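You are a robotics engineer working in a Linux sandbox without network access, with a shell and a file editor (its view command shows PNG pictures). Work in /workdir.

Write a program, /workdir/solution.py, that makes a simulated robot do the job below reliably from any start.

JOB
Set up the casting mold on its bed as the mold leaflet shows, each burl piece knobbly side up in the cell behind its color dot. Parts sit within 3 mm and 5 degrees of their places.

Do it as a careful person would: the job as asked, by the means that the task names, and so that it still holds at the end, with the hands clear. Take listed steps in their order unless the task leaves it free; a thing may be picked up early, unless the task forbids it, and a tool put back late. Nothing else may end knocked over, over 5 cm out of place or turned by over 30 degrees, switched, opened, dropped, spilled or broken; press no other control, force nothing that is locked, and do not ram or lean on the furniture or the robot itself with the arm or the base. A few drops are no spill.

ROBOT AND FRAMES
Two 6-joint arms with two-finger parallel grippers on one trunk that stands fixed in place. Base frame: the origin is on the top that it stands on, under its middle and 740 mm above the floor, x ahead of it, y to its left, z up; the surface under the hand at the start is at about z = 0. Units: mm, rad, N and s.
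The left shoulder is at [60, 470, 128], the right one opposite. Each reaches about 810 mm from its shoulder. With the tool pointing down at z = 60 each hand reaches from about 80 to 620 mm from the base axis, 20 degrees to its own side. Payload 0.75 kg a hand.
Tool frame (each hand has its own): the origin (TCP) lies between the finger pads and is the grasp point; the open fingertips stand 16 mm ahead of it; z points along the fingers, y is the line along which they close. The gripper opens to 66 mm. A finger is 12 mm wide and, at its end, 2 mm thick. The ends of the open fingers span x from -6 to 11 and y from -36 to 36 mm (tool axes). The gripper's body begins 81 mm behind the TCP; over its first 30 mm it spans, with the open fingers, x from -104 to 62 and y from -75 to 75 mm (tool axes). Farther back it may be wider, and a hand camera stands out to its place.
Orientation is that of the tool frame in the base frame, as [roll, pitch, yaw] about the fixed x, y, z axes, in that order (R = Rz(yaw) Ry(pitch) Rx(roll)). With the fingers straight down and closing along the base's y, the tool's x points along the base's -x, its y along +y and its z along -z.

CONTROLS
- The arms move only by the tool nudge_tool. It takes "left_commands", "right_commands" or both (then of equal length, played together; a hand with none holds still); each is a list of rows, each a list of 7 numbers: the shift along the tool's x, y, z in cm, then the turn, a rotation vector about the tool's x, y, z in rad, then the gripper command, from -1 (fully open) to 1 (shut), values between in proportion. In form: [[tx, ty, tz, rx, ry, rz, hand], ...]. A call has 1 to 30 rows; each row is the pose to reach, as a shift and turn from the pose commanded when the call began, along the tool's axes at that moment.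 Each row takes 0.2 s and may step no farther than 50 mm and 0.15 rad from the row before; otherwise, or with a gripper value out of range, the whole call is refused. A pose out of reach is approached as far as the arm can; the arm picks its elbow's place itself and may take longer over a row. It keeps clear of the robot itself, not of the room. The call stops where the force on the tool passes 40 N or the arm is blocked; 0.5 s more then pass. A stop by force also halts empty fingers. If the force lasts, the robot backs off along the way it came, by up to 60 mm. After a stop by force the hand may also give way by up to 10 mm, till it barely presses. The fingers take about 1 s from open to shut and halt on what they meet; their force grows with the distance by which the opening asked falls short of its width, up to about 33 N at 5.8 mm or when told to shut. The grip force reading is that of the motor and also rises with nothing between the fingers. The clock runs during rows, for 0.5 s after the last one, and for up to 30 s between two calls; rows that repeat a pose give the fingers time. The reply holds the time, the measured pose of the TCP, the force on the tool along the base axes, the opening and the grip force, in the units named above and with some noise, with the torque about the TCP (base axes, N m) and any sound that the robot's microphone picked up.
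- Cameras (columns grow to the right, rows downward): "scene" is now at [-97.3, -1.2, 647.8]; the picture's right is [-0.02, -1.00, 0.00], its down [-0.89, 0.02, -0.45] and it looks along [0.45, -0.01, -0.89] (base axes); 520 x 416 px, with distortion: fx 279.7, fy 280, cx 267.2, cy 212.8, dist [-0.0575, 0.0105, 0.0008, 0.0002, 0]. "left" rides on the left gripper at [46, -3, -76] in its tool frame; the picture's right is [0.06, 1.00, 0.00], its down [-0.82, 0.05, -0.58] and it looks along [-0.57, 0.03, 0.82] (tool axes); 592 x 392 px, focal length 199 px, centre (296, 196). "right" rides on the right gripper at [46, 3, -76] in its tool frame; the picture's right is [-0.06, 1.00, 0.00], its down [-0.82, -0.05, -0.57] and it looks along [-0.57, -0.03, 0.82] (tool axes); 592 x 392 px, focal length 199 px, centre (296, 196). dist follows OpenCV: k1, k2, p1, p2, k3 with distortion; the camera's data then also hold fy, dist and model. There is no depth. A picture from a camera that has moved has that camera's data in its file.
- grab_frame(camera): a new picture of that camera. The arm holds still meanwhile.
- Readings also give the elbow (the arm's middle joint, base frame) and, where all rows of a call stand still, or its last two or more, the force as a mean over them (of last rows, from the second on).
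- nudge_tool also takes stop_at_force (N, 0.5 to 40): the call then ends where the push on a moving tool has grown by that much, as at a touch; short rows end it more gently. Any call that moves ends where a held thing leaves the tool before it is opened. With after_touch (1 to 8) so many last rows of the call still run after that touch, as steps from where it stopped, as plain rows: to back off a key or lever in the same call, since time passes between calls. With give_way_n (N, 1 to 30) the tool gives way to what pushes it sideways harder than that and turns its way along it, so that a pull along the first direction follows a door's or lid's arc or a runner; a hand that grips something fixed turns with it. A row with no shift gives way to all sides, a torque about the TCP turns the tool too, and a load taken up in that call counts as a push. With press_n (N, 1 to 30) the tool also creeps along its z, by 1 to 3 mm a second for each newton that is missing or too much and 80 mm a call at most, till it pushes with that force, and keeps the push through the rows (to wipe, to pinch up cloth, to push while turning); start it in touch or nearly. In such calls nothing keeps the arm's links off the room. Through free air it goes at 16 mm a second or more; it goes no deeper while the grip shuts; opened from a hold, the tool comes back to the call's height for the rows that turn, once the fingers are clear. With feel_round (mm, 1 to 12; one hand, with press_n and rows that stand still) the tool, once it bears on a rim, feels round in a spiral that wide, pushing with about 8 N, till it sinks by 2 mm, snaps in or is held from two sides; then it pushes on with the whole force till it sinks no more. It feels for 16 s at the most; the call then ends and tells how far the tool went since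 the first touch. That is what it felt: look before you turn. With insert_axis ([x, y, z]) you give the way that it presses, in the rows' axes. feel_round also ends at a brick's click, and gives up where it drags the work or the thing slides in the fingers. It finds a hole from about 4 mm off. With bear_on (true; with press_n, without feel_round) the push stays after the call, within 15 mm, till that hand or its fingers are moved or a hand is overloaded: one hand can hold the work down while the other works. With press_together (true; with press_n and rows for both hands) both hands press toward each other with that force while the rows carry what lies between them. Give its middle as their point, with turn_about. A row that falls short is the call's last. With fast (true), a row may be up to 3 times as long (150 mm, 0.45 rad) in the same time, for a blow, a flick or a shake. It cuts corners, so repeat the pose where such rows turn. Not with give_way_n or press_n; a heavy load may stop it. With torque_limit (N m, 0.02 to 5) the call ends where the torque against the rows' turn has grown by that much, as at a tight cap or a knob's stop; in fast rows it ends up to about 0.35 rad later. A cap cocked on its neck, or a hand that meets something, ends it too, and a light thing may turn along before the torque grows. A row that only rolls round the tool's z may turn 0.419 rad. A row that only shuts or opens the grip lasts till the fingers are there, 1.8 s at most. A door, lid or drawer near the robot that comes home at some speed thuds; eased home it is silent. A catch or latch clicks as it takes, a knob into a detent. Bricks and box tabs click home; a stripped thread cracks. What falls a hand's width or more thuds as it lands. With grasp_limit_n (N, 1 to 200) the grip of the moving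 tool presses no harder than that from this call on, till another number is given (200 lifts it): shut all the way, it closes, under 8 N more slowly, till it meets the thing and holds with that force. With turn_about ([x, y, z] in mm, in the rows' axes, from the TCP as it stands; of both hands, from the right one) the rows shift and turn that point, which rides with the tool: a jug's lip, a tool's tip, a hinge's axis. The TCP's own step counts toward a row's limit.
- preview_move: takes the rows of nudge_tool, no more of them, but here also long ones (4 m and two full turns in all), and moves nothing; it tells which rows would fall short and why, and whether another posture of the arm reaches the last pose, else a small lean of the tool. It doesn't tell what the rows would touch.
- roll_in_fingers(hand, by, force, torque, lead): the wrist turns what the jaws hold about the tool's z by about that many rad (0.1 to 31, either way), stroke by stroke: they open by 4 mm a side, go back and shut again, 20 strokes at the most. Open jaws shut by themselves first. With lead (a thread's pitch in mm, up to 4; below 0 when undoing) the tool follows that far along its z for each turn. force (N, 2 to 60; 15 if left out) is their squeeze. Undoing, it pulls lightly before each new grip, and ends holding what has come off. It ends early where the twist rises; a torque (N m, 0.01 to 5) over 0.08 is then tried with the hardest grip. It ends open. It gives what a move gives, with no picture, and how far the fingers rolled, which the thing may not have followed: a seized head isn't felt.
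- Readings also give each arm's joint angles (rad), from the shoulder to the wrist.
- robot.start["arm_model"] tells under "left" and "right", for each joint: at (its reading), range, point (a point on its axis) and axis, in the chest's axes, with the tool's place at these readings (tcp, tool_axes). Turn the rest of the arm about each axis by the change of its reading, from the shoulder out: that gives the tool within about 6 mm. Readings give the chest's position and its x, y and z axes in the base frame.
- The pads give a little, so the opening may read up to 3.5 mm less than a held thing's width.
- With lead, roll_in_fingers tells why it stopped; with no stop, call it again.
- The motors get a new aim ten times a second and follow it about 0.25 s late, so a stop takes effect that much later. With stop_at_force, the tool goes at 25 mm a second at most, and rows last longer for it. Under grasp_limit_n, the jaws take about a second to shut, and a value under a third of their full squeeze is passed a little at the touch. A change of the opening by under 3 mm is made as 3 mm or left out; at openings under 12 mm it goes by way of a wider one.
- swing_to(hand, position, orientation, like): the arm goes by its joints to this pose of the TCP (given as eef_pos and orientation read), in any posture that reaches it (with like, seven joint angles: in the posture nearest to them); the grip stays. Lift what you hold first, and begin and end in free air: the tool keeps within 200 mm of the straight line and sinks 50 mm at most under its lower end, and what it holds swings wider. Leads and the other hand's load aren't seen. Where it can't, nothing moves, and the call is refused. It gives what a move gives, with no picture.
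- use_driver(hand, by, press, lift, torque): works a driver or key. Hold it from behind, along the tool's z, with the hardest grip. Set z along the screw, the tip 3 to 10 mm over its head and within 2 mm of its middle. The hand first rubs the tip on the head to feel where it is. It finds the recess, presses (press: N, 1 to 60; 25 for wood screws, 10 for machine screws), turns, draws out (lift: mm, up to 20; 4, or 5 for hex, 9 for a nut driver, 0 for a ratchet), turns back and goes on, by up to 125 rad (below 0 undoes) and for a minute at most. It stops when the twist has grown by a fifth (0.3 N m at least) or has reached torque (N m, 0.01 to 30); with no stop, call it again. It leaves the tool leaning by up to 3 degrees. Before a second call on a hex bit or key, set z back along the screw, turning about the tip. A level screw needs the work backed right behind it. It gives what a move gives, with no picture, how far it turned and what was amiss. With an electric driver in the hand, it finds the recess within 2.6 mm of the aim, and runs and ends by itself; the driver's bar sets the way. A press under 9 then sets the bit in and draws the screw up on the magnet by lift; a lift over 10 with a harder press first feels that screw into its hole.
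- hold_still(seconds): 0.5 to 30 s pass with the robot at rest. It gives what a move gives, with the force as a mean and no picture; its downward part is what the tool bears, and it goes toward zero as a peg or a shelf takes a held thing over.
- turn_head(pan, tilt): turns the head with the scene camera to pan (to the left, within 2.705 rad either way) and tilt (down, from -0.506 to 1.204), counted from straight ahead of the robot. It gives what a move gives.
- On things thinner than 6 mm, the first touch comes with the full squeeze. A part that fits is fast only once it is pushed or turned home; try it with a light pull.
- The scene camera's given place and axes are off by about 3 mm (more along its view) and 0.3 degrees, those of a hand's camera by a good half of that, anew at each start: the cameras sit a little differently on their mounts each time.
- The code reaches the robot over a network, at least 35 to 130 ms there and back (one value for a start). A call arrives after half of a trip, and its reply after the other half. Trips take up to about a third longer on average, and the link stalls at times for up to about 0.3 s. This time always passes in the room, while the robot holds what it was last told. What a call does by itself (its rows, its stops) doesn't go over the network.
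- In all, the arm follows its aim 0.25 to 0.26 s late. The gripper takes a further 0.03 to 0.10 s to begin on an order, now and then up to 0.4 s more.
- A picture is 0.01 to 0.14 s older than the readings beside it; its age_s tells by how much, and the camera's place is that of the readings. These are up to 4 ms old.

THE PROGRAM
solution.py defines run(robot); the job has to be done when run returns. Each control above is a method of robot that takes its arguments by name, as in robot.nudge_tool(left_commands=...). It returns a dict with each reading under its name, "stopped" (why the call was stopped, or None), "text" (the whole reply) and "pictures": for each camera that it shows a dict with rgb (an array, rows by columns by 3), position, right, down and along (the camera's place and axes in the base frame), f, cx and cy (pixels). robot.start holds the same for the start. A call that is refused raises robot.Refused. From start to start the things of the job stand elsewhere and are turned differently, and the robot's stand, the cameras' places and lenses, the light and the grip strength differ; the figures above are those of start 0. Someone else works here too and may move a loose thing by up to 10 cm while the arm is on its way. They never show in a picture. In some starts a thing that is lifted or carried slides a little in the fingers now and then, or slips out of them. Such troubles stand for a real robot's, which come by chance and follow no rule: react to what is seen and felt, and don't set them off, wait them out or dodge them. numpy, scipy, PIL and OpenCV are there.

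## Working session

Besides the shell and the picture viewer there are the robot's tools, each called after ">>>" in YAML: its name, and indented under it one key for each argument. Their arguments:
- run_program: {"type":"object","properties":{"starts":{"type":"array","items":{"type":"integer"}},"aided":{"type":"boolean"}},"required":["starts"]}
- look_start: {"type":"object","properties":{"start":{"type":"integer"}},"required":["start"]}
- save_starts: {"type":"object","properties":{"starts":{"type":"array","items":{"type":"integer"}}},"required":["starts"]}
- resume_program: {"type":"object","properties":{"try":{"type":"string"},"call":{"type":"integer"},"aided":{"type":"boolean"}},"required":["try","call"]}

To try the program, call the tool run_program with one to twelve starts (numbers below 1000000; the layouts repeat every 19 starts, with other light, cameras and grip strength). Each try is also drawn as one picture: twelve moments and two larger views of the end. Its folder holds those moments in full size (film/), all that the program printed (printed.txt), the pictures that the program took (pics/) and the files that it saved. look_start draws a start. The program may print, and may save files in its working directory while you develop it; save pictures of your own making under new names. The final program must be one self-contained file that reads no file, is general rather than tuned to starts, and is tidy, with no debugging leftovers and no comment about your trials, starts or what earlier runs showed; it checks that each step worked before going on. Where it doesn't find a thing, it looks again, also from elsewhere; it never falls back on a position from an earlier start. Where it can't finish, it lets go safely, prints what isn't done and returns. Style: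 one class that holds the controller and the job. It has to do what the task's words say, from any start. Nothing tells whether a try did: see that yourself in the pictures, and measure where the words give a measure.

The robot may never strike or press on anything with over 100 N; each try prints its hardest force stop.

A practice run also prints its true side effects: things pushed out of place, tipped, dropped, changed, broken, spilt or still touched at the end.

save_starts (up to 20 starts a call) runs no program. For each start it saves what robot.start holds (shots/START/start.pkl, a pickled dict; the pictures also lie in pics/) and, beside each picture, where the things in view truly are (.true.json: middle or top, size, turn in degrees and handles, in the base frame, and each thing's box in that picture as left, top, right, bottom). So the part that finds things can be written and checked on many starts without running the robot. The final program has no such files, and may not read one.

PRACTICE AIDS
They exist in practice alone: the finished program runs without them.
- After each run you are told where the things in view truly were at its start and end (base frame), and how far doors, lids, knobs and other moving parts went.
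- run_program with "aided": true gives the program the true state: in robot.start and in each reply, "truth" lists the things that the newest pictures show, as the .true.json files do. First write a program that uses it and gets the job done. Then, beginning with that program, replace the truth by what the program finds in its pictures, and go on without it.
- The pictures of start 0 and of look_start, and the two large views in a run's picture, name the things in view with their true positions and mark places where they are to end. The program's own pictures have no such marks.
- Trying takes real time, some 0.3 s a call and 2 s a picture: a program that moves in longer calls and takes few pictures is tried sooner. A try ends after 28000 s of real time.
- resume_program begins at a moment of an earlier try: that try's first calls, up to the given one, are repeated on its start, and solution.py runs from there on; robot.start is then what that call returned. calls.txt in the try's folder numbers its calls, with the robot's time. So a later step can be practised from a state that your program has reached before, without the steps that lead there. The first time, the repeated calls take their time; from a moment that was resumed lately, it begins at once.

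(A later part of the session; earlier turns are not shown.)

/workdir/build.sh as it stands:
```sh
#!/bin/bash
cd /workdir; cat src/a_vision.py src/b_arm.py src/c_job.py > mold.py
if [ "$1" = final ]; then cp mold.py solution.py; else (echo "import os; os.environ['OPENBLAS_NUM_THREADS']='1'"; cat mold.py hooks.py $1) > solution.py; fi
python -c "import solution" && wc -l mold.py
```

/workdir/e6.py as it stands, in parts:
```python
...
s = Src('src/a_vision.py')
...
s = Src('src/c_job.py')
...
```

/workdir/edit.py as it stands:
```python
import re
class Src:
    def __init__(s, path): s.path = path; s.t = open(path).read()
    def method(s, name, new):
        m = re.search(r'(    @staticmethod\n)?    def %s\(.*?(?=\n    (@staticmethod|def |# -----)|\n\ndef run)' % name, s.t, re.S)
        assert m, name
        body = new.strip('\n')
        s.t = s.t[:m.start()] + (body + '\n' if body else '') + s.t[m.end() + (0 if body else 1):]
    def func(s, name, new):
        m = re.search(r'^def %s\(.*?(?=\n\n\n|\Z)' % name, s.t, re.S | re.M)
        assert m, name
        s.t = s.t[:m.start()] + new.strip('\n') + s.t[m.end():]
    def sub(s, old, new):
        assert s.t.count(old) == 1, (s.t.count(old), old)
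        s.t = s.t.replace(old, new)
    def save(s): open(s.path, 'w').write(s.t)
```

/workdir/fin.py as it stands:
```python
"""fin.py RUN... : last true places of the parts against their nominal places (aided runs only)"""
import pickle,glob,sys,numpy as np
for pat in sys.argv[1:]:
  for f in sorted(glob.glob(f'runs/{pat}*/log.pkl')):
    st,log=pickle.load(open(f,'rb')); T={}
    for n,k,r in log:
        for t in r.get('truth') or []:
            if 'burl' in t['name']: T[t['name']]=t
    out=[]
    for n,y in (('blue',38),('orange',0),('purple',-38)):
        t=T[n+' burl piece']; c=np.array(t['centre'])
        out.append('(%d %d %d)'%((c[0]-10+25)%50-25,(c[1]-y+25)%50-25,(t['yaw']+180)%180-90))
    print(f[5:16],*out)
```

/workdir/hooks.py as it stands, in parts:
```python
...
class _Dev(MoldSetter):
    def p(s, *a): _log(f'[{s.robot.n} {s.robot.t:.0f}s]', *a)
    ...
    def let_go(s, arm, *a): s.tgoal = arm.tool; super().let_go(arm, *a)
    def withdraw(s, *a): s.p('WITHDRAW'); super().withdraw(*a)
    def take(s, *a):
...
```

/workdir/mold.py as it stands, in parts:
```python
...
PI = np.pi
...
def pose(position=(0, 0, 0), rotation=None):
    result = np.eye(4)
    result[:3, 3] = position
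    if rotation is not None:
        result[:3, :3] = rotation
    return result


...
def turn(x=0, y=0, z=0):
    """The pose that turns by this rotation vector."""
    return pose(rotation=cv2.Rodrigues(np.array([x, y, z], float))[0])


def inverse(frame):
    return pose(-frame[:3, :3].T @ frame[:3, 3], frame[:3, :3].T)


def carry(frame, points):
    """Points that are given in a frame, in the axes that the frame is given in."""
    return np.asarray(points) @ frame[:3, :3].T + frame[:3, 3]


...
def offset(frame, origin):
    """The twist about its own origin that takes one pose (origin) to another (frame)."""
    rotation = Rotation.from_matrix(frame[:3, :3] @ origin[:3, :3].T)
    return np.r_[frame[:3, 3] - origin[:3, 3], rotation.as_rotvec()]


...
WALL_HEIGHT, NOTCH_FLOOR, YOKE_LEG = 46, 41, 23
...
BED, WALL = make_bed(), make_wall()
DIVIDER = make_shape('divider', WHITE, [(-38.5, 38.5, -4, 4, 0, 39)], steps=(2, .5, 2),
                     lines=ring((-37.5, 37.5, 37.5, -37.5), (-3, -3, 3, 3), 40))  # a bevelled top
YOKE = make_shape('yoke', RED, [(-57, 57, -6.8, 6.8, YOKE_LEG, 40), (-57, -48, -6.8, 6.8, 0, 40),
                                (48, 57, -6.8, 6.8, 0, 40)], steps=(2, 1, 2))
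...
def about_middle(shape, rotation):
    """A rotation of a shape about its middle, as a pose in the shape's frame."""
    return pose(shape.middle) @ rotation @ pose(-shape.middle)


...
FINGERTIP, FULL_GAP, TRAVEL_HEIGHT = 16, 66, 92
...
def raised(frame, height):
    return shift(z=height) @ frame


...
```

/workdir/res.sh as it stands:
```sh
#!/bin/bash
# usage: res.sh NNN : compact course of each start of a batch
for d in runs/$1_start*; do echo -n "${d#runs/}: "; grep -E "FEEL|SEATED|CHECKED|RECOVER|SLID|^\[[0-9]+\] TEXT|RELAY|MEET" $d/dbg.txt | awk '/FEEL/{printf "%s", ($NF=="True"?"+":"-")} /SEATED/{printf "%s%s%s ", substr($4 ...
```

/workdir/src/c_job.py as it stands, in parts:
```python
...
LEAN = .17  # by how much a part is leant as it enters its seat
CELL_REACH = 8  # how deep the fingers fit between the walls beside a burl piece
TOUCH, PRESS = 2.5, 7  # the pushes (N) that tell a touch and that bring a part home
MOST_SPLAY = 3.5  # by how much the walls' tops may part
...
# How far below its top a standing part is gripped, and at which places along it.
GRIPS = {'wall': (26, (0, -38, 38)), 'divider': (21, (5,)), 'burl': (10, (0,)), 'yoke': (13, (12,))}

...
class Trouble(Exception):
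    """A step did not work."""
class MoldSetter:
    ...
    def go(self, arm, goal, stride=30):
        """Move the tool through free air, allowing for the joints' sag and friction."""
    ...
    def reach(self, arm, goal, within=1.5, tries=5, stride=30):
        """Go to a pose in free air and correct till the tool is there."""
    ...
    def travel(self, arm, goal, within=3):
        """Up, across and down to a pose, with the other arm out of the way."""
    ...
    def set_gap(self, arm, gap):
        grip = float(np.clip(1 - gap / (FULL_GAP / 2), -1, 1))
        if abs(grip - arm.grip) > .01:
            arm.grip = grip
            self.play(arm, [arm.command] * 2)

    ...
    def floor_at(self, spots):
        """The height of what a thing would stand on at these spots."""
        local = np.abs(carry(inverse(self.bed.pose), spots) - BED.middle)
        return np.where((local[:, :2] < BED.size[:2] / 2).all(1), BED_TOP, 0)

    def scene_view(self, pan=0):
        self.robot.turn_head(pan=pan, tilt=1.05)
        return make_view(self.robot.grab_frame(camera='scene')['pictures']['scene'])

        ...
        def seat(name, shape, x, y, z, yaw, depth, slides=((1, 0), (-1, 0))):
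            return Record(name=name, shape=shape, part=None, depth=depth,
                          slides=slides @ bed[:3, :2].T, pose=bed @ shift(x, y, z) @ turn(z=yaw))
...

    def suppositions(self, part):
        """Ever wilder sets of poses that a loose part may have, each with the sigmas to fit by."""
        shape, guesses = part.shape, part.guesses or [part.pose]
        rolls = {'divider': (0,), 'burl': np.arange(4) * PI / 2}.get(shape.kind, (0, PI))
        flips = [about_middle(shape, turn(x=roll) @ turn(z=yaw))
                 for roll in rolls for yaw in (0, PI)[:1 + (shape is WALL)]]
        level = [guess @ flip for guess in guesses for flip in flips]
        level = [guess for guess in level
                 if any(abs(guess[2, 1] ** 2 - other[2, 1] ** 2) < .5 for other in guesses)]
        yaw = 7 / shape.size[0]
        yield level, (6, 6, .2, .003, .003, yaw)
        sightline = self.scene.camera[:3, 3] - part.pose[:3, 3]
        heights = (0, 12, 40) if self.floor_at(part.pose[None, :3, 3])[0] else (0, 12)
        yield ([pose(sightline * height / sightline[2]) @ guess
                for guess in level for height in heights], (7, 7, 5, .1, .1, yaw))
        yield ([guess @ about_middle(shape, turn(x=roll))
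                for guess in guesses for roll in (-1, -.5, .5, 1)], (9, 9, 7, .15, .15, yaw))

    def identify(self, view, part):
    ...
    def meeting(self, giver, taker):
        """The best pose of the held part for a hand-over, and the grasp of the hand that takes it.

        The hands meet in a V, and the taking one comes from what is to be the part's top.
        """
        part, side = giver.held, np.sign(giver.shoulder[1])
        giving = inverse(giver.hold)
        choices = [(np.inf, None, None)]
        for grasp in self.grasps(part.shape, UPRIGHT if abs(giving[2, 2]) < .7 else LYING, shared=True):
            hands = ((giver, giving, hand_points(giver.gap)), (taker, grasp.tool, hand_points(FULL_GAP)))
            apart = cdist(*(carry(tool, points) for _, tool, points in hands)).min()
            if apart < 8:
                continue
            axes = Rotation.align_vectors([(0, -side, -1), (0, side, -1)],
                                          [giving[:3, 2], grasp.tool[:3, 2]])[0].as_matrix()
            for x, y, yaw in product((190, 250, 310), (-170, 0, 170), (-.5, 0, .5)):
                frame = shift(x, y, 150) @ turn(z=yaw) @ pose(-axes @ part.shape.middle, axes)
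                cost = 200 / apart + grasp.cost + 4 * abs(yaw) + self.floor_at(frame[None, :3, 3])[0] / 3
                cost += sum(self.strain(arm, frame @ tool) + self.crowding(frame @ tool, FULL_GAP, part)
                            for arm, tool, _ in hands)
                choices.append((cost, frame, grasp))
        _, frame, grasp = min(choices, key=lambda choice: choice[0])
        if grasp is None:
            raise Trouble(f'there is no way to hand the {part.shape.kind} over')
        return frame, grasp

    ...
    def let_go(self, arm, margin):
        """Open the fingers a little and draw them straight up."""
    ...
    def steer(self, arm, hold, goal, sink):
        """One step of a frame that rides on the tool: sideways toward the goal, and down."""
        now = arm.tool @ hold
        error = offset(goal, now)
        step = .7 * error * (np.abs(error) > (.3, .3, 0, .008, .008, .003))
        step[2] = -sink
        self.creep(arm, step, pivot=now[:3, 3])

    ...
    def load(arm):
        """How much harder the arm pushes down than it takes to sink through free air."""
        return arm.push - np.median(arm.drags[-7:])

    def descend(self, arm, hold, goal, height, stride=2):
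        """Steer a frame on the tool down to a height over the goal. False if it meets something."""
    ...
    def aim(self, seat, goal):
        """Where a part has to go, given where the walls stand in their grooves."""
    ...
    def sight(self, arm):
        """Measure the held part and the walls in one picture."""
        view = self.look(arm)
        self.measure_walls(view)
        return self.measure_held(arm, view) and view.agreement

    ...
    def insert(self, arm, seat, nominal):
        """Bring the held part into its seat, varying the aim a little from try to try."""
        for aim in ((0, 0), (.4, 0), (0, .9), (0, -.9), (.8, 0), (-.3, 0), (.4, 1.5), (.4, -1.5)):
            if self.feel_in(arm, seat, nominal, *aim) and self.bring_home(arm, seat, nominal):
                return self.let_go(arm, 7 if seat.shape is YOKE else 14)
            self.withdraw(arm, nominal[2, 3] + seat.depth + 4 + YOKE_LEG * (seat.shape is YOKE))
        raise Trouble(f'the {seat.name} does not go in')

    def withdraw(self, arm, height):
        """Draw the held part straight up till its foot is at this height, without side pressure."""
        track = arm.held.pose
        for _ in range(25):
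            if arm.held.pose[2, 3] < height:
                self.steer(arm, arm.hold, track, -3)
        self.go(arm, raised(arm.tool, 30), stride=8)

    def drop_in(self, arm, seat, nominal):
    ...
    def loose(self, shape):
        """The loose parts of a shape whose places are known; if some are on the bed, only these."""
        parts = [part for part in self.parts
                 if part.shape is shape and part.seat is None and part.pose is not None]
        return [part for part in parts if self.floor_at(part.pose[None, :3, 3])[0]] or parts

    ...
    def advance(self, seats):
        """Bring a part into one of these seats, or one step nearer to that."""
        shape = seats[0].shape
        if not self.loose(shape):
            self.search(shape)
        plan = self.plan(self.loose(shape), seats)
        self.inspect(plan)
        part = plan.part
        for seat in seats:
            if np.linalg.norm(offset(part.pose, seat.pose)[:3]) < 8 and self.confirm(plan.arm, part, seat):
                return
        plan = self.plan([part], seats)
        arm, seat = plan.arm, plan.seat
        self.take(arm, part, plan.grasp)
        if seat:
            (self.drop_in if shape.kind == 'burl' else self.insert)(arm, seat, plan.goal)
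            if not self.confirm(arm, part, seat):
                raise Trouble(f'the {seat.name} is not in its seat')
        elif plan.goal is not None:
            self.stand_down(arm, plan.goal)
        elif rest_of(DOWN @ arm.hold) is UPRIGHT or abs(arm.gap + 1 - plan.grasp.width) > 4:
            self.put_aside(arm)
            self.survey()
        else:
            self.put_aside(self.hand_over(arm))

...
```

```bash
cd /workdir && grep -h "CHECKED.*False" runs/022*/dbg.txt | cut -c1-140; cat > ed6.py <<'EOF'
from edit import Src
j = Src('src/c_job.py')
j.sub('''        level = [guess @ flip for guess in guesses for flip in flips]
        level = [guess for guess in level
                 if any(abs(guess[2, 1] ** 2 - other[2, 1] ** 2) < .5 for other in guesses)]
''', '''        level = [guess @ flip for guess in guesses for flip in flips
                 if abs(guess[2, :3] @ flip[:3, :3] @ guess[2, :3]) > .7 or abs(guess[2, 0]) > .7
                 or not flip[1, 2].round()]
''')
j.save()
j = Src('src/c_job.py')
j.method('suppositions', '''
    def suppositions(self, part):
        """Ever wilder sets of poses that a loose part may have, each with the sigmas to fit by."""
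        shape, guesses = part.shape, part.guesses or [part.pose]
        level = []
        for guess in guesses:
            rolls = (0,) if shape is DIVIDER else range(4) if abs(guess[2, 0]) > .7 else (0, 2)
            level += [guess @ about_middle(shape, turn(x=roll * PI / 2) @ turn(z=yaw))
                      for roll in rolls for yaw in ((0, PI) if shape is WALL else (0,))]
        yaw = 7 / shape.size[0]
        yield level, (6, 6, .2, .003, .003, yaw)
        sightline = self.scene.camera[:3, 3] - part.pose[:3, 3]
        heights = (0, 12, 40) if self.on_bed(part.pose) else (0, 12)
        yield ([pose(sightline * height / sightline[2]) @ guess
                for guess in level for height in heights], (7, 7, 5, .1, .1, yaw))
        yield ([guess @ about_middle(shape, turn(x=roll))
                for guess in guesses for roll in (-1, -.5, .5, 1)], (9, 9, 7, .15, .15, yaw))
''')
j.sub('''    def scene_view(self''', '''    def on_bed(self, frame):
        return self.floor_at(frame[None, :3, 3])[0] > 0

    def scene_view(self''')
j.sub("self.floor_at(frame[None, :3, 3])[0] / 3", "5 * self.on_bed(frame)")
j.sub("if self.floor_at(part.pose[None, :3, 3])[0]] or parts", "if self.on_bed(part.pose)] or parts")
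j.sub("CELL_REACH = 8  # how deep the fingers fit between the walls beside a burl piece", "CELL_REACH = 13  # how deep the fingers may go between the walls, which yield a little")
j.sub("'burl': (10, (0,))", "'burl': (11, (0,))")
j.method('drop_in', '''
    def lay_in(self, arm, seat, nominal):
        """Lower a burl piece into its cell.

        The fingers do not fit far down beside it. So they let it sink the last bit between them,
        take it again by its top, and set it down in the middle.
        """
        part = arm.held
        self.travel(arm, raised(nominal, seat.depth + 22) @ inverse(arm.hold))
        self.sight(arm)
        goal = self.aim(seat, nominal)
        self.reach(arm, raised(goal, seat.depth + 14) @ inverse(arm.hold), within=2.5)
        self.descend(arm, arm.hold, goal, seat.depth + 7)
        self.sight(arm)
        tips = carry(inverse(arm.hold), (0, 0, FINGERTIP))[2]
        self.descend(arm, arm.hold, goal, max(seat.depth - CELL_REACH - tips, .5))
        left = offset(part.pose, goal)[2]
        if left > seat.depth - 15:
            raise Trouble(f'the {seat.name} does not go in')
        if left > 2:
            arm.held = None
            self.set_gap(arm, arm.width + CELL_OPENING)
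            self.set_gap(arm, 0)
            if arm.gap > arm.width - 2:
                arm.held, arm.hold = part, inverse(arm.tool) @ raised(part.pose, -left)
                self.withdraw(arm, goal[2, 3] + 6)
                self.sight(arm)
                self.descend(arm, arm.hold, goal, .5, stride=1.5)
        self.let_go(arm, CELL_OPENING)
''')
j.sub("self.drop_in if", "self.lay_in if")
j.sub("TOUCH, PRESS =", "CELL_OPENING = 3.2  # and by how much they open there\nTOUCH, PRESS =")
j.sub('''                self.steer(arm, arm.hold, track, -3)
        self.go(arm, raised(arm.tool, 30), stride=8)
''', '''                self.steer(arm, arm.hold, track, -3)
''')
j.sub('''seat.depth + 4 + YOKE_LEG * (seat.shape is YOKE))
''', '''seat.depth + 4 + YOKE_LEG * (seat.shape is YOKE))
            self.go(arm, raised(arm.tool, 30), stride=8)
''')
j.save()
h = Src('hooks.py')
h.sub("def withdraw(s, *a): s.p('WITHDRAW')", "def withdraw(s, *a): s.p('withdraw')")
h.save()
EOF
python ed6.py && ./build.sh
```

```text
[1147 1910s] CHECKED orange burl piece False ['14/20', '61/65'] 0.84 [ 0.25 -0.66  1.95  0.94 -4.96  0.01]
[945 1534s] CHECKED divider 2 False ['52/63', '61/66']  [-0.   -0.2  -0.01  0.33  0.    0.23]
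[945 1534s] CHECKED divider 3 False ['23/39', '31/40']  [ 0.24 -1.46 -1.97  1.11 -0.7  -0.6 ]
[949 1544s] CHECKED divider 3 False ['62/89', '86/99']  [ 0.24 -1.46 -1.97  1.11 -0.7  -0.6 ]
[1188 1951s] CHECKED divider 2 False ['57/70', '66/71']  [ 0.   -0.41 -0.01  0.03 -0.    0.11]
1635 mold.py
```

>>> run_program:
  starts: [17,18,2,3]
  aided: true

```text
start 17: the program ran to its end; ended at 1529 s after 955 calls; force stops 0; side effects: none; picture: runs/023_start17/film.png
truly, at the start (base frame, mm): slotted side wall middle [288.0, 138.0, 23.0], turned 2.0 degrees; red clamp yoke middle [363.0, 232.0, 20.0], turned 29.0 degrees; slotted side wall middle [162.0, 22.0, 23.0], turned 38.0 degrees; red clamp yoke middle [423.0, 55.0, 20.0], turned 176.0 degrees; white mold divider middle [281.0, -289.0, 25.0], turned -110.0 degrees; white mold divider middle [266.0, -330.0, 25.0], turned -110.0 degrees; white mold divider middle [251.0, -371.0, 25.0], turned -110.0 degrees; white mold divider middle [236.0, -413.0, 25.0], turned -110.0 degrees; blue burl piece middle [417.0, -321.0, 17.0], turned 83.0 degrees; orange burl piece middle [470.0, -371.0, 17.0], turned -94.0 degrees; purple burl piece middle [449.0, -216.0, 17.0], turned -124.0 degrees; divider holder middle [259.0, -351.0, 8.0], turned -110.0 degrees; mold leaflet middle [600.0, -93.0, 133.0], turned -89.0 degrees; white oil strainer middle [303.0, 390.0, 21.0], turned -90.0 degrees
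truly, at the end (base frame, mm): slotted side wall middle [351.0, -100.0, 31.0], turned 90.0 degrees; red clamp yoke middle [310.0, -27.0, 47.0], turned -90.0 degrees; slotted side wall middle [269.0, -100.0, 31.0], turned -90.0 degrees; red clamp yoke middle [310.0, -173.0, 47.0], turned -90.0 degrees; white mold divider middle [311.0, -81.0, 34.0], turned -90.0 degrees; white mold divider middle [311.0, -157.0, 34.0], turned 90.0 degrees; white mold divider middle [311.0, -119.0, 34.0], turned 90.0 degrees; white mold divider middle [311.0, -43.0, 34.0], turned 90.0 degrees; blue burl piece middle [308.0, -61.0, 31.0], turned -90.0 degrees; orange burl piece middle [309.0, -98.0, 31.0], turned 90.0 degrees; purple burl piece middle [308.0, -138.0, 31.0], turned 90.0 degrees; pump parts board middle [275.0, 495.0, 12.0], turned -90.0 degrees; tall brown vane middle [303.0, 560.0, 25.0], turned 0.0 degrees; red exhaust valve middle [303.0, 435.0, 17.0], turned -90.0 degrees; white oil strainer middle [303.0, 390.0, 21.0], turned -90.0 degrees; divider holder middle [259.0, -351.0, 8.0], turned -110.0 degrees
Trouble: the burl is not as it was seen
The mold is set up.
cpu 43 calls 955

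start 18: the program ran to its end; ended at 1567 s after 1003 calls; force stops 0; side effects: none; picture: runs/023_start18/film.png
truly, at the start (base frame, mm): slotted side wall middle [62.0, 205.0, 23.0], turned 105.0 degrees; red clamp yoke middle [299.0, 423.0, 20.0], turned 95.0 degrees; slotted side wall middle [322.0, 328.0, 23.0], turned -9.0 degrees; red clamp yoke middle [195.0, 238.0, 20.0], turned 157.0 degrees; white mold divider middle [229.0, -145.0, 25.0], turned -103.0 degrees; white mold divider middle [219.0, -188.0, 25.0], turned -103.0 degrees; white mold divider middle [209.0, -231.0, 25.0], turned -103.0 degrees; white mold divider middle [200.0, -274.0, 25.0], turned -103.0 degrees; blue burl piece middle [362.0, -204.0, 17.0], turned 9.0 degrees; orange burl piece middle [359.0, -301.0, 17.0], turned 56.0 degrees; purple burl piece middle [314.0, -89.0, 17.0], turned -69.0 degrees; mold leaflet middle [510.0, -1.0, 133.0], turned -89.0 degrees; divider holder middle [214.0, -209.0, 8.0], turned -103.0 degrees
truly, at the end (base frame, mm): slotted side wall middle [219.0, 51.0, 31.0], turned -90.0 degrees; red clamp yoke middle [260.0, -23.0, 47.0], turned -90.0 degrees; slotted side wall middle [301.0, 51.0, 31.0], turned 90.0 degrees; red clamp yoke middle [260.0, 124.0, 47.0], turned -90.0 degrees; white mold divider middle [260.0, 69.0, 34.0], turned -90.0 degrees; white mold divider middle [260.0, 107.0, 34.0], turned 90.0 degrees; white mold divider middle [260.0, -7.0, 34.0], turned 90.0 degrees; white mold divider middle [260.0, 31.0, 34.0], turned 90.0 degrees; blue burl piece middle [260.0, 88.0, 31.0], turned -89.0 degrees; orange burl piece middle [260.0, 51.0, 31.0], turned 88.0 degrees; purple burl piece middle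 [259.0, 12.0, 31.0], turned 92.0 degrees; white oil strainer middle [253.0, 540.0, 21.0], turned -90.0 degrees; red exhaust valve middle [253.0, 585.0, 17.0], turned -90.0 degrees; small steel washer middle [195.0, 605.0, 21.0], turned -90.0 degrees; short green vane middle [253.0, 630.0, 20.0], turned 0.0 degrees; flat middle plate middle [364.0, 575.0, 15.0], turned -90.0 degrees
The mold is set up.
cpu 41 calls 1003

start 2: the program ran to its end; ended at 1655 s after 1067 calls; force stops 0; side effects: none; picture: runs/023_start2/film.png
truly, at the start (base frame, mm): slotted side wall middle [144.0, 266.0, 23.0], turned -154.0 degrees; red clamp yoke middle [313.0, 278.0, 20.0], turned -22.0 degrees; slotted side wall middle [143.0, 122.0, 23.0], turned 52.0 degrees; red clamp yoke middle [519.0, 361.0, 20.0], turned 98.0 degrees; white mold divider middle [249.0, -150.0, 25.0], turned -101.0 degrees; white mold divider middle [241.0, -193.0, 25.0], turned -101.0 degrees; white mold divider middle [232.0, -237.0, 25.0], turned -101.0 degrees; white mold divider middle [223.0, -280.0, 25.0], turned -101.0 degrees; blue burl piece middle [452.0, -198.0, 17.0], turned -103.0 degrees; orange burl piece middle [349.0, -212.0, 17.0], turned 85.0 degrees; purple burl piece middle [346.0, -141.0, 17.0], turned -89.0 degrees; divider holder middle [236.0, -215.0, 8.0], turned -101.0 degrees; mold leaflet middle [589.0, 65.0, 133.0], turned -87.0 degrees
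truly, at the end (base frame, mm): slotted side wall middle [351.0, 51.0, 31.0], turned 90.0 degrees; red clamp yoke middle [311.0, 124.0, 47.0], turned -90.0 degrees; slotted side wall middle [269.0, 51.0, 31.0], turned -90.0 degrees; red clamp yoke middle [310.0, -22.0, 47.0], turned 90.0 degrees; white mold divider middle [311.0, 107.0, 34.0], turned 90.0 degrees; white mold divider middle [310.0, 69.0, 34.0], turned -90.0 degrees; white mold divider middle [309.0, -7.0, 34.0], turned 90.0 degrees; white mold divider middle [310.0, 31.0, 34.0], turned 90.0 degrees; blue burl piece middle [310.0, 87.0, 31.0], turned 90.0 degrees; orange burl piece middle [309.0, 48.0, 31.0], turned 90.0 degrees; purple burl piece middle [311.0, 12.0, 31.0], turned -90.0 degrees; white oil strainer middle [303.0, 540.0, 21.0], turned -90.0 degrees; small steel washer middle [245.0, 605.0, 21.0], turned -90.0 degrees; red exhaust valve middle [303.0, 585.0, 17.0], turned -90.0 degrees; short green vane middle [303.0, 630.0, 20.0], turned 0.0 degrees; pump parts board middle [275.0, 645.0, 12.0], turned -90.0 degrees
Trouble: the burl is not as it was seen
The mold is set up.
cpu 46 calls 1067

start 3: the program ran to its end; ended at 1219 s after 764 calls; force stops 0; side effects: none; picture: runs/023_start3/film.png
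truly, at the start (base frame, mm): slotted side wall middle [443.0, 374.0, 23.0], turned -177.0 degrees; red clamp yoke middle [452.0, 270.0, 20.0], turned 128.0 degrees; slotted side wall middle [284.0, 268.0, 23.0], turned -72.0 degrees; red clamp yoke middle [394.0, 182.0, 20.0], turned 102.0 degrees; white mold divider middle [241.0, -158.0, 25.0], turned -86.0 degrees; white mold divider middle [245.0, -201.0, 25.0], turned -86.0 degrees; white mold divider middle [248.0, -245.0, 25.0], turned -86.0 degrees; white mold divider middle [251.0, -289.0, 25.0], turned -86.0 degrees; blue burl piece middle [336.0, -175.0, 17.0], turned 144.0 degrees; orange burl piece middle [459.0, -294.0, 17.0], turned 150.0 degrees; purple burl piece middle [417.0, -52.0, 17.0], turned -26.0 degrees; divider holder middle [246.0, -223.0, 8.0], turned -86.0 degrees; mold leaflet middle [580.0, -9.0, 133.0], turned -93.0 degrees; white oil strainer middle [303.0, 540.0, 21.0], turned -90.0 degrees
truly, at the end (base frame, mm): slotted side wall middle [269.0, 49.0, 31.0], turned -90.0 degrees; red clamp yoke middle [452.0, 270.0, 20.0], turned 128.0 degrees; slotted side wall middle [351.0, 49.0, 31.0], turned 90.0 degrees; red clamp yoke middle [394.0, 182.0, 20.0], turned 102.0 degrees; white mold divider middle [311.0, 31.0, 34.0], turned -90.0 degrees; white mold divider middle [310.0, 106.0, 34.0], turned -90.0 degrees; white mold divider middle [310.0, 69.0, 34.0], turned 90.0 degrees; white mold divider middle [310.0, -7.0, 34.0], turned 90.0 degrees; blue burl piece middle [336.0, -175.0, 17.0], turned 144.0 degrees; orange burl piece middle [459.0, -294.0, 17.0], turned 150.0 degrees; purple burl piece middle [417.0, -52.0, 17.0], turned -26.0 degrees; white oil strainer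 middle [303.0, 540.0, 21.0], turned -90.0 degrees; red exhaust valve middle [303.0, 585.0, 17.0], turned -90.0 degrees; pump parts board middle [275.0, 645.0, 12.0], turned -90.0 degrees; flat middle plate middle [414.0, 575.0, 15.0], turned -90.0 degrees; plate rest middle [410.0, 575.0, 6.0], turned -90.0 degrees
Trouble: the wall is not as it was seen
Trouble: the divider 1 is not in its seat
Trouble: there is no way to move the divider
Trouble: there is no way to move the divider
Trouble: there is no way to move the divider
Trouble: there is no way to move the divider
Trouble: there is no way to move the divider
Trouble: there is no way to move the divider
Trouble: there is no way to move the divider
Trouble: there is no way to move the divider
Trouble: there is no way to move the divider
Trouble: there is no way to move the divider
Trouble: there is no way to move the divider
Trouble: there is no way to move the divider
Trouble: there is no way to move the divider
Trouble: there is no way to move the divider
Not done: divider 1, blue burl piece, orange burl piece, purple burl piece, left yoke, right yoke
cpu 72 calls 764
```

```bash
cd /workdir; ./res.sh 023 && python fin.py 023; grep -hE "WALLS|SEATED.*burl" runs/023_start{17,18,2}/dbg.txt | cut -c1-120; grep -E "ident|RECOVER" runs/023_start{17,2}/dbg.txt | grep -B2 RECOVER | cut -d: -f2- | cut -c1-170
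```

```text
023_start17: +nw +fw +d2 +d4 +d3 +d1 bb R[594] ??ob down pb +ly +ry 
023_start18: +nw +fw +d4 +d3 +d2 down +d1 down bb ob pb +ly +ry 
023_start2: +nw +fw +d4 +d3 +d2 down +d1 down bb ob R[804] pb ~+ly +ry ?
023_start3: R[42] +nw +fw +d4 +d3 +d2 down +d1! d1! R[612] R[621] R[632] R[641] R[652] R[663] R[674] R[685] R[696] R[707] R[718] R[729] R[740] R[751] R[762] 
023_start17 (-2 1 0) (-1 2 0) (-2 0 0)
023_start18 (0 0 1) (0 1 -2) (-1 0 2)
023_start2/ (0 -1 0) (-1 -2 0) (1 0 0)
023_start3/ (-24 -13 54) (-1 6 60) (7 -14 64)
[569 916s] WALLS [-3.53  3.93] [-2.81  2.49]
[573 920s] WALLS [-4.72  3.97] [-1.88  1.8 ]
[587 938s] SEATED blue burl piece True ['43/52', '46/52'] 0.90 [-0.82  0.32  0.01  0.   -0.   -1.45]
[652 1043s] WALLS [-4.11  5.07] [-3.59  4.87]
[656 1046s] WALLS [-4.26  4.54] [-3.57  4.73]
[668 1061s] SEATED orange burl piece True ['37/52', '37/52'] 0.84 [ 0.41  0.17 -0.    0.   -0.   -0.94]
[755 1196s] WALLS [-4.33  5.24] [-3.07  4.44]
[759 1199s] WALLS [-4.66  5.33] [-3.22  4.24]
[772 1216s] SEATED purple burl piece True ['41/52', '45/51'] 0.94 [-1.18 -1.12  0.01  0.   -0.   -3.6 ]
[677 1071s] WALLS [-0.21  0.44] [-1.46  1.56]
[681 1074s] WALLS [-0.1   0.73] [-1.33  1.71]
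[694 1090s] SEATED blue burl piece True ['39/53', '45/55'] 0.90 [ 1.04 -1.21  3.31 -1.32 -2.03  2.77]
[747 1176s] WALLS [-3.67  5.38] [-4.67  4.98]
[751 1179s] WALLS [-4.19  5.5 ] [-4.8   4.82]
[764 1195s] SEATED orange burl piece True ['37/52', '41/51'] 0.83 [-0.2  -2.02  0.01  0.    0.   -0.29]
[815 1272s] WALLS [-3.18  4.25] [-2.82  3.09]
[819 1275s] WALLS [-3.79  4.15] [-2.05  3.29]
[832 1292s] SEATED purple burl piece True ['43/58', '49/56'] 0.92 [-0.47 -0.33  0.    0.    0.    3.14]
[707 1118s] WALLS [-3.49  5.03] [-4.14  4.2 ]
[711 1122s] WALLS [-3.85  5.43] [-4.28  4.67]
[724 1138s] SEATED blue burl piece True ['41/54', '47/53'] 0.90 [-0.6  -0.22  0.01 -0.    0.   -2.25]
[780 1221s] WALLS [-3.98  5.12] [-4.5   4.86]
[784 1224s] WALLS [-5.15  6.69] [-3.8   4.51]
[797 1240s] SEATED orange burl piece True ['36/52', '39/52'] 0.80 [ 0.4   0.04  0.    0.   -0.    0.23]
[868 1351s] WALLS [-3.13  4.07] [-3.18  3.25]
[872 1354s] WALLS [-2.95  3.48] [-3.54  3.59]
[886 1372s] SEATED purple burl piece True ['42/52', '47/52'] 0.92 [ 0.22 -1.26  0.02  0.   -0.   -3.23]
[590 943s]   ident burl True 8 ['75/82', '68/82', '48/110'] [-2.84  1.76 -0.06 -0.03  0.    1.5 ] z -0.1 up [ 0.    0.03 57.3 ]
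[594 947s]   ident burl False 10 ['0/87', '0/87', '1/110'] [0. 0. 0. 0. 0. 0.] z -0.1 up [ 0.    0.03 57.3 ]
[594 947s] RECOVER the burl is not as it was seen
--
[800 1244s]   ident burl True 8 ['75/82', '68/82', '48/82'] [-0.78  1.25 -0.11  0.03  0.02 -1.33] z -0.1 up [ 0.02 -0.03 57.3 ]
[804 1253s]   ident burl False 10 ['0/81', '0/82', '0/82'] [0. 0. 0. 0. 0. 0.] z -0.1 up [ 0.02 -0.03 57.3 ]
[804 1253s] RECOVER the burl is not as it was seen
```

```bash
cd /workdir && grep -E "ident|RECOVER" runs/023_start3/dbg.txt | grep -m1 -B2 RECOVER | cut -c1-170; grep -v creep runs/023_start3/dbg.txt | grep -m1 -B14 -A18 "not in its seat" | cut -c1-190
```

```text
[38 57s]   ident wall True 8 ['201/210', '196/204', '142/201'] [ -2.4   -0.17   0.14  -0.13   0.04 179.91] z 0.1 up [-0.08  0.03 57.3 ]
[42 66s]   ident wall True 4 ['313/371', '300/361', '262/291'] [   0.09   -2.37    0.11    0.25    0.07 -179.99] z 0.3 up [-0.07 -0.07 57.3 ]
[42 66s] RECOVER the wall is not as it was seen
[548 877s]    descend (12,) {}
[554 885s]   cal left True 632/820 [ 0.29  0.34  0.05  0.01  0.07 -0.06]
[554 885s]   held divider ['228/280', '231/281'] change [ 0.1 -0.2  0. ] truth-est [-0.5 -3.6  0.7] tilt 10 (10)
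[554 885s]    descend (1.5,) {'stride': 1.5}
[576 923s]   TAP 14 calls -0.2 -1.7 41.1 -9.8 0.0 0.2 => 0.9 -0.0 34.1 -10.0 -0.0 0.0
[580 931s] FEEL divider 1 (0, 0) True
[580 931s]    descend (27.299999999999997,) {'stride': 3}
[581 931s]   cal left True 406/563 [-0.55  0.01 -0.37  0.09 -0.05 -0.04]
[581 931s]   SPLAY 1.0 ['234/247', '234/247', '42/46', '42/47']
[581 931s]    descend (2,) {'stride': 3}
[609 969s]   cal left True 513/673 [-0.05 -0.09  0.02  0.09  0.03 -0.04]
[609 969s] SEATED divider 1 False ['66/89', '76/88']  [-0.4  -0.78  0.49  0.19 -0.24 -0.06]
[612 972s]   cal left True 689/827 [-0.17 -0.11  0.43 -0.06 -0.09  0.03]
[612 972s] SEATED divider 1 False ['69/82', '87/102']  [-0.4  -0.78  0.49  0.19 -0.24 -0.06]
[612 972s] RECOVER the divider 1 is not in its seat
[616 979s] survey [311.29  53.71] [('divider', None), ('burl', ([338, -171, 15], 1)), ('burl', ([460, -289, 15], 1)), ('burl', ([419, -49, 15], 1)), ('yoke', ([395, 186, 20], 1)), ('yoke', (
[619 985s]   cal left True 687/820 [-0.03  0.05 -0.08  0.01 -0.02 -0.06]
[619 985s] CHECKED near wall True ['183/194', '184/194']  [ 0.54 -0.09 -0.15  0.31  0.07 -0.05]
[619 985s] CHECKED far wall True ['111/122', '111/122']  [-0.71  0.17 -0.01 -0.15  0.04  0.04]
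[619 985s] CHECKED divider 2 True ['90/101', '94/102']  [ 0.    0.22 -0.02 -0.2  -0.    0.22]
[619 985s] CHECKED divider 3 True ['29/39', '32/41']  [-0.   -0.65  0.03  0.26  0.    0.06]
[619 985s] CHECKED divider 4 True ['50/59', '53/58']  [-0.    0.44 -0.03  0.5   0.01 -0.05]
[621 987s] RECOVER there is no way to move the divider
[625 994s] survey [311.29  53.71] [('divider', None), ('burl', ([338, -171, 15], 1)), ('burl', ([460, -289, 15], 1)), ('burl', ([419, -49, 15], 1)), ('yoke', ([395, 186, 20], 1)), ('yoke', (
[628 1001s]   cal left True 703/828 [-0.04 -0.01 -0.08  0.04 -0.03  0.03]
[628 1001s] CHECKED near wall True ['184/196', '185/196']  [ 0.52 -0.11 -0.15  0.29  0.07 -0.03]
[628 1001s] CHECKED far wall True ['113/123', '114/122']  [-0.62  0.15  0.   -0.15  0.02  0.06]
[628 1001s] CHECKED divider 2 True ['90/101', '95/101']  [ 0.    0.22 -0.02 -0.19 -0.    0.23]
[628 1001s] CHECKED divider 3 True ['28/38', '33/40']  [ 0.   -0.56  0.01  0.11 -0.01 -0.09]
[628 1001s] CHECKED divider 4 True ['46/58', '50/57']  [-0.01  0.45 -0.02  0.42  0.02 -0.21]
[632 1004s] RECOVER there is no way to move the divider
[636 1012s] survey [311.29  53.71] [('divider', None), ('burl', ([338, -171, 15], 1)), ('burl', ([460, -289, 15], 1)), ('burl', ([419, -49, 15], 1)), ('yoke', ([395, 186, 20], 1)), ('yoke', 
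[639 1018s]   cal left True 709/826 [ 0.08 -0.07 -0.08  0.01 -0.01  0.  ]
```

```bash
cd /workdir && awk -F'[][ ]' '$2>=565 && $2<=586' runs/023_start17/dbg.txt | cut -c1-130; python -c "
import cv2,numpy as np
a=[cv2.imread('runs/023_start3/dbg/%s.jpg'%n)[0:560,150:1050] for n in ('0038_id','0042_id')]
cv2.imwrite('tmp/z.png',cv2.resize(np.hstack(a),None,fx=.85,fy=.85,interpolation=cv2.INTER_AREA))"
```

```text
[565 912s]     creep 0.0 0.3 -2.0 0.0 0.0 0.2 -> 0.4 -0.3 8.8 0.0 -0.0 -0.2 load -0.2
[566 914s]     creep -0.2 0.2 -1.4 0.0 0.0 0.0 -> 0.6 0.1 8.8 0.0 -0.1 -0.1 load -1.1
[567 915s]     creep -0.4 0.0 -1.4 0.0 0.0 0.0 -> 0.4 1.2 7.5 0.1 -0.2 0.1 load 3.4
[569 916s]   cal right True 374/672 [-0.21  0.27 -0.24 -0.15 -0.03  0.  ]
[569 916s] WALLS [-3.53  3.93] [-2.81  2.49]
[570 918s] withdraw
[571 918s]   cal right True 454/745 [ 0.42  0.05  0.02 -0.02  0.06  0.01]
[571 918s]   held burl ['36/50', '39/50'] change [ 0.  -0.1  0. ] truth-est [-5.7  5.4  1.3] tilt 0 (0)
[571 918s]    descend (0.5,) {'stride': 1.5}
[573 920s]   cal right True 428/752 [-0.06  0.33  0.01 -0.04 -0.01 -0.  ]
[573 920s] WALLS [-4.72  3.97] [-1.88  1.8 ]
[574 922s]     creep 0.0 0.0 4.0 0.0 0.0 0.0 -> -1.4 -1.3 -0.0 -0.1 0.3 0.0 load -1.6
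[575 923s]     creep 0.7 1.0 4.0 0.0 0.0 0.0 -> -1.9 -1.8 1.8 -0.7 0.6 0.0 load -3.5
[576 925s]     creep 1.1 1.4 4.0 0.6 -0.4 0.0 -> -1.7 -1.5 2.9 -0.6 0.6 0.1 load -2.1
[577 926s]     creep 0.9 1.2 4.0 0.5 -0.4 0.0 -> -0.4 -0.5 3.5 -0.3 0.2 0.1 load -4.4
[578 928s]     creep 0.0 0.5 4.0 0.0 0.0 0.0 -> 0.4 0.3 7.0 -0.3 0.2 0.2 load -5.6
[579 930s]     creep -0.5 0.0 4.0 0.0 0.0 0.0 -> -0.3 -0.4 8.2 -0.6 0.4 0.2 load -7.1
[580 931s]     creep 0.0 0.4 4.0 0.5 0.0 0.0 -> 0.1 0.0 12.8 -0.2 0.2 -0.3 load -5.3
[581 933s]     creep -0.3 0.0 4.0 0.0 0.0 0.2 -> 0.1 -0.2 15.6 -0.4 0.2 0.1 load -6.1
[582 934s]     creep -0.3 0.2 4.0 0.4 0.0 0.0 -> -0.8 1.1 20.9 0.3 0.2 0.0 load -5.6
```

View /workdir/tmp/z.png

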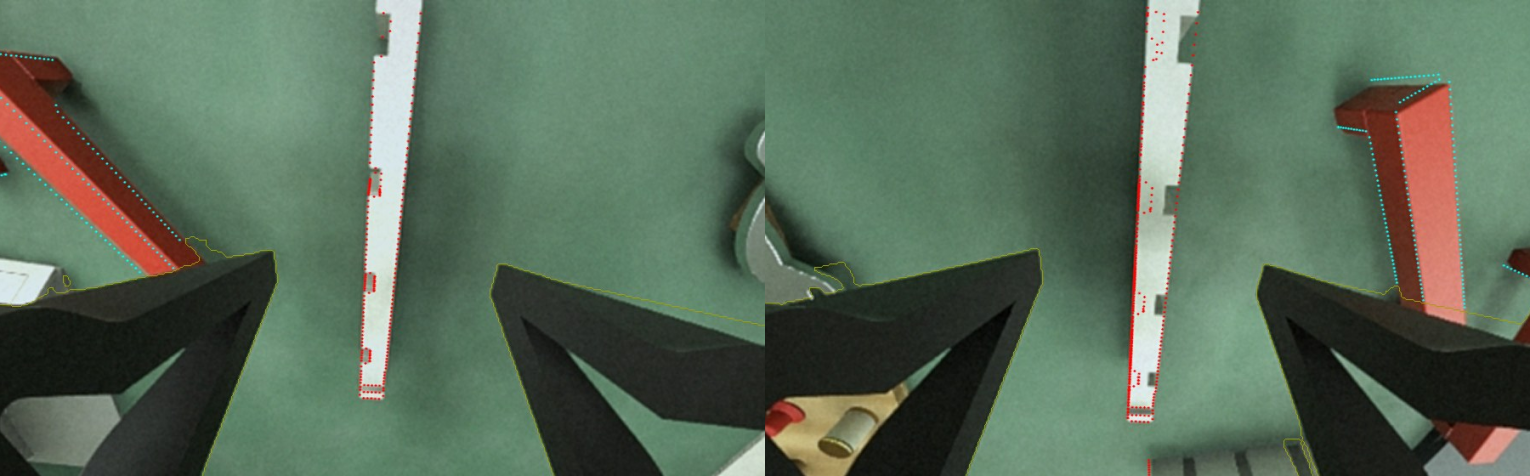

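```bash
cd /workdir && cat > t34.py <<'EOF'
import pickle,glob,re,numpy as np
np.set_printoptions(precision=2,suppress=True)
A=[];B=[]
for d in sorted(glob.glob('runs/02[23]*')):
    st,log=pickle.load(open(d+'/log.pkl','rb')); txt=open(d+'/dbg.txt').read()
    for n,arm in re.findall(r'\[(\d+) \d+s\]   grip (\w+)',txt):
        n=int(n); a,b=log[n-1][2],log[n][2]
        if log[n][0]=='nudge_tool':
            e=np.subtract(b[arm+'_eef_pos'],a[arm+'_eef_pos'])
            if e[2]>5 and e[2]<25: A.append(e)
    L=txt.split('\n')
    for i,l in enumerate(L):
        if 'creep 0.0 0.0 4.0 0.0 0.0 0.0' in l and 'creep' in L[i+3] and ' 4.0 ' not in L[i-1]:
            v=np.array([[float(x) for x in q.split('->')[1].split()[:3]] for q in L[i:i+4] if 'creep' in q]); v=v[v[:,2]<5]
            if len(v): B.append(np.abs(v[:,:2]).max(0))
A=np.array(A);B=np.array(B); print(len(A),'go: mean',A.mean(0),'sd',A.std(0),'p90',np.percentile(abs(A[:,:2]),90,axis=0)); print(len(B),'steer: mean max',B.mean(0),'p90',np.percentile(B,90,axis=0))
EOF
python t34.py
```

```text
78 go: mean [-0.42 -0.12 11.89] sd [0.94 0.94 2.17] p90 [1.56 1.6 ]
71 steer: mean max [1.62 2.33] p90 [2.7 3.6]
```

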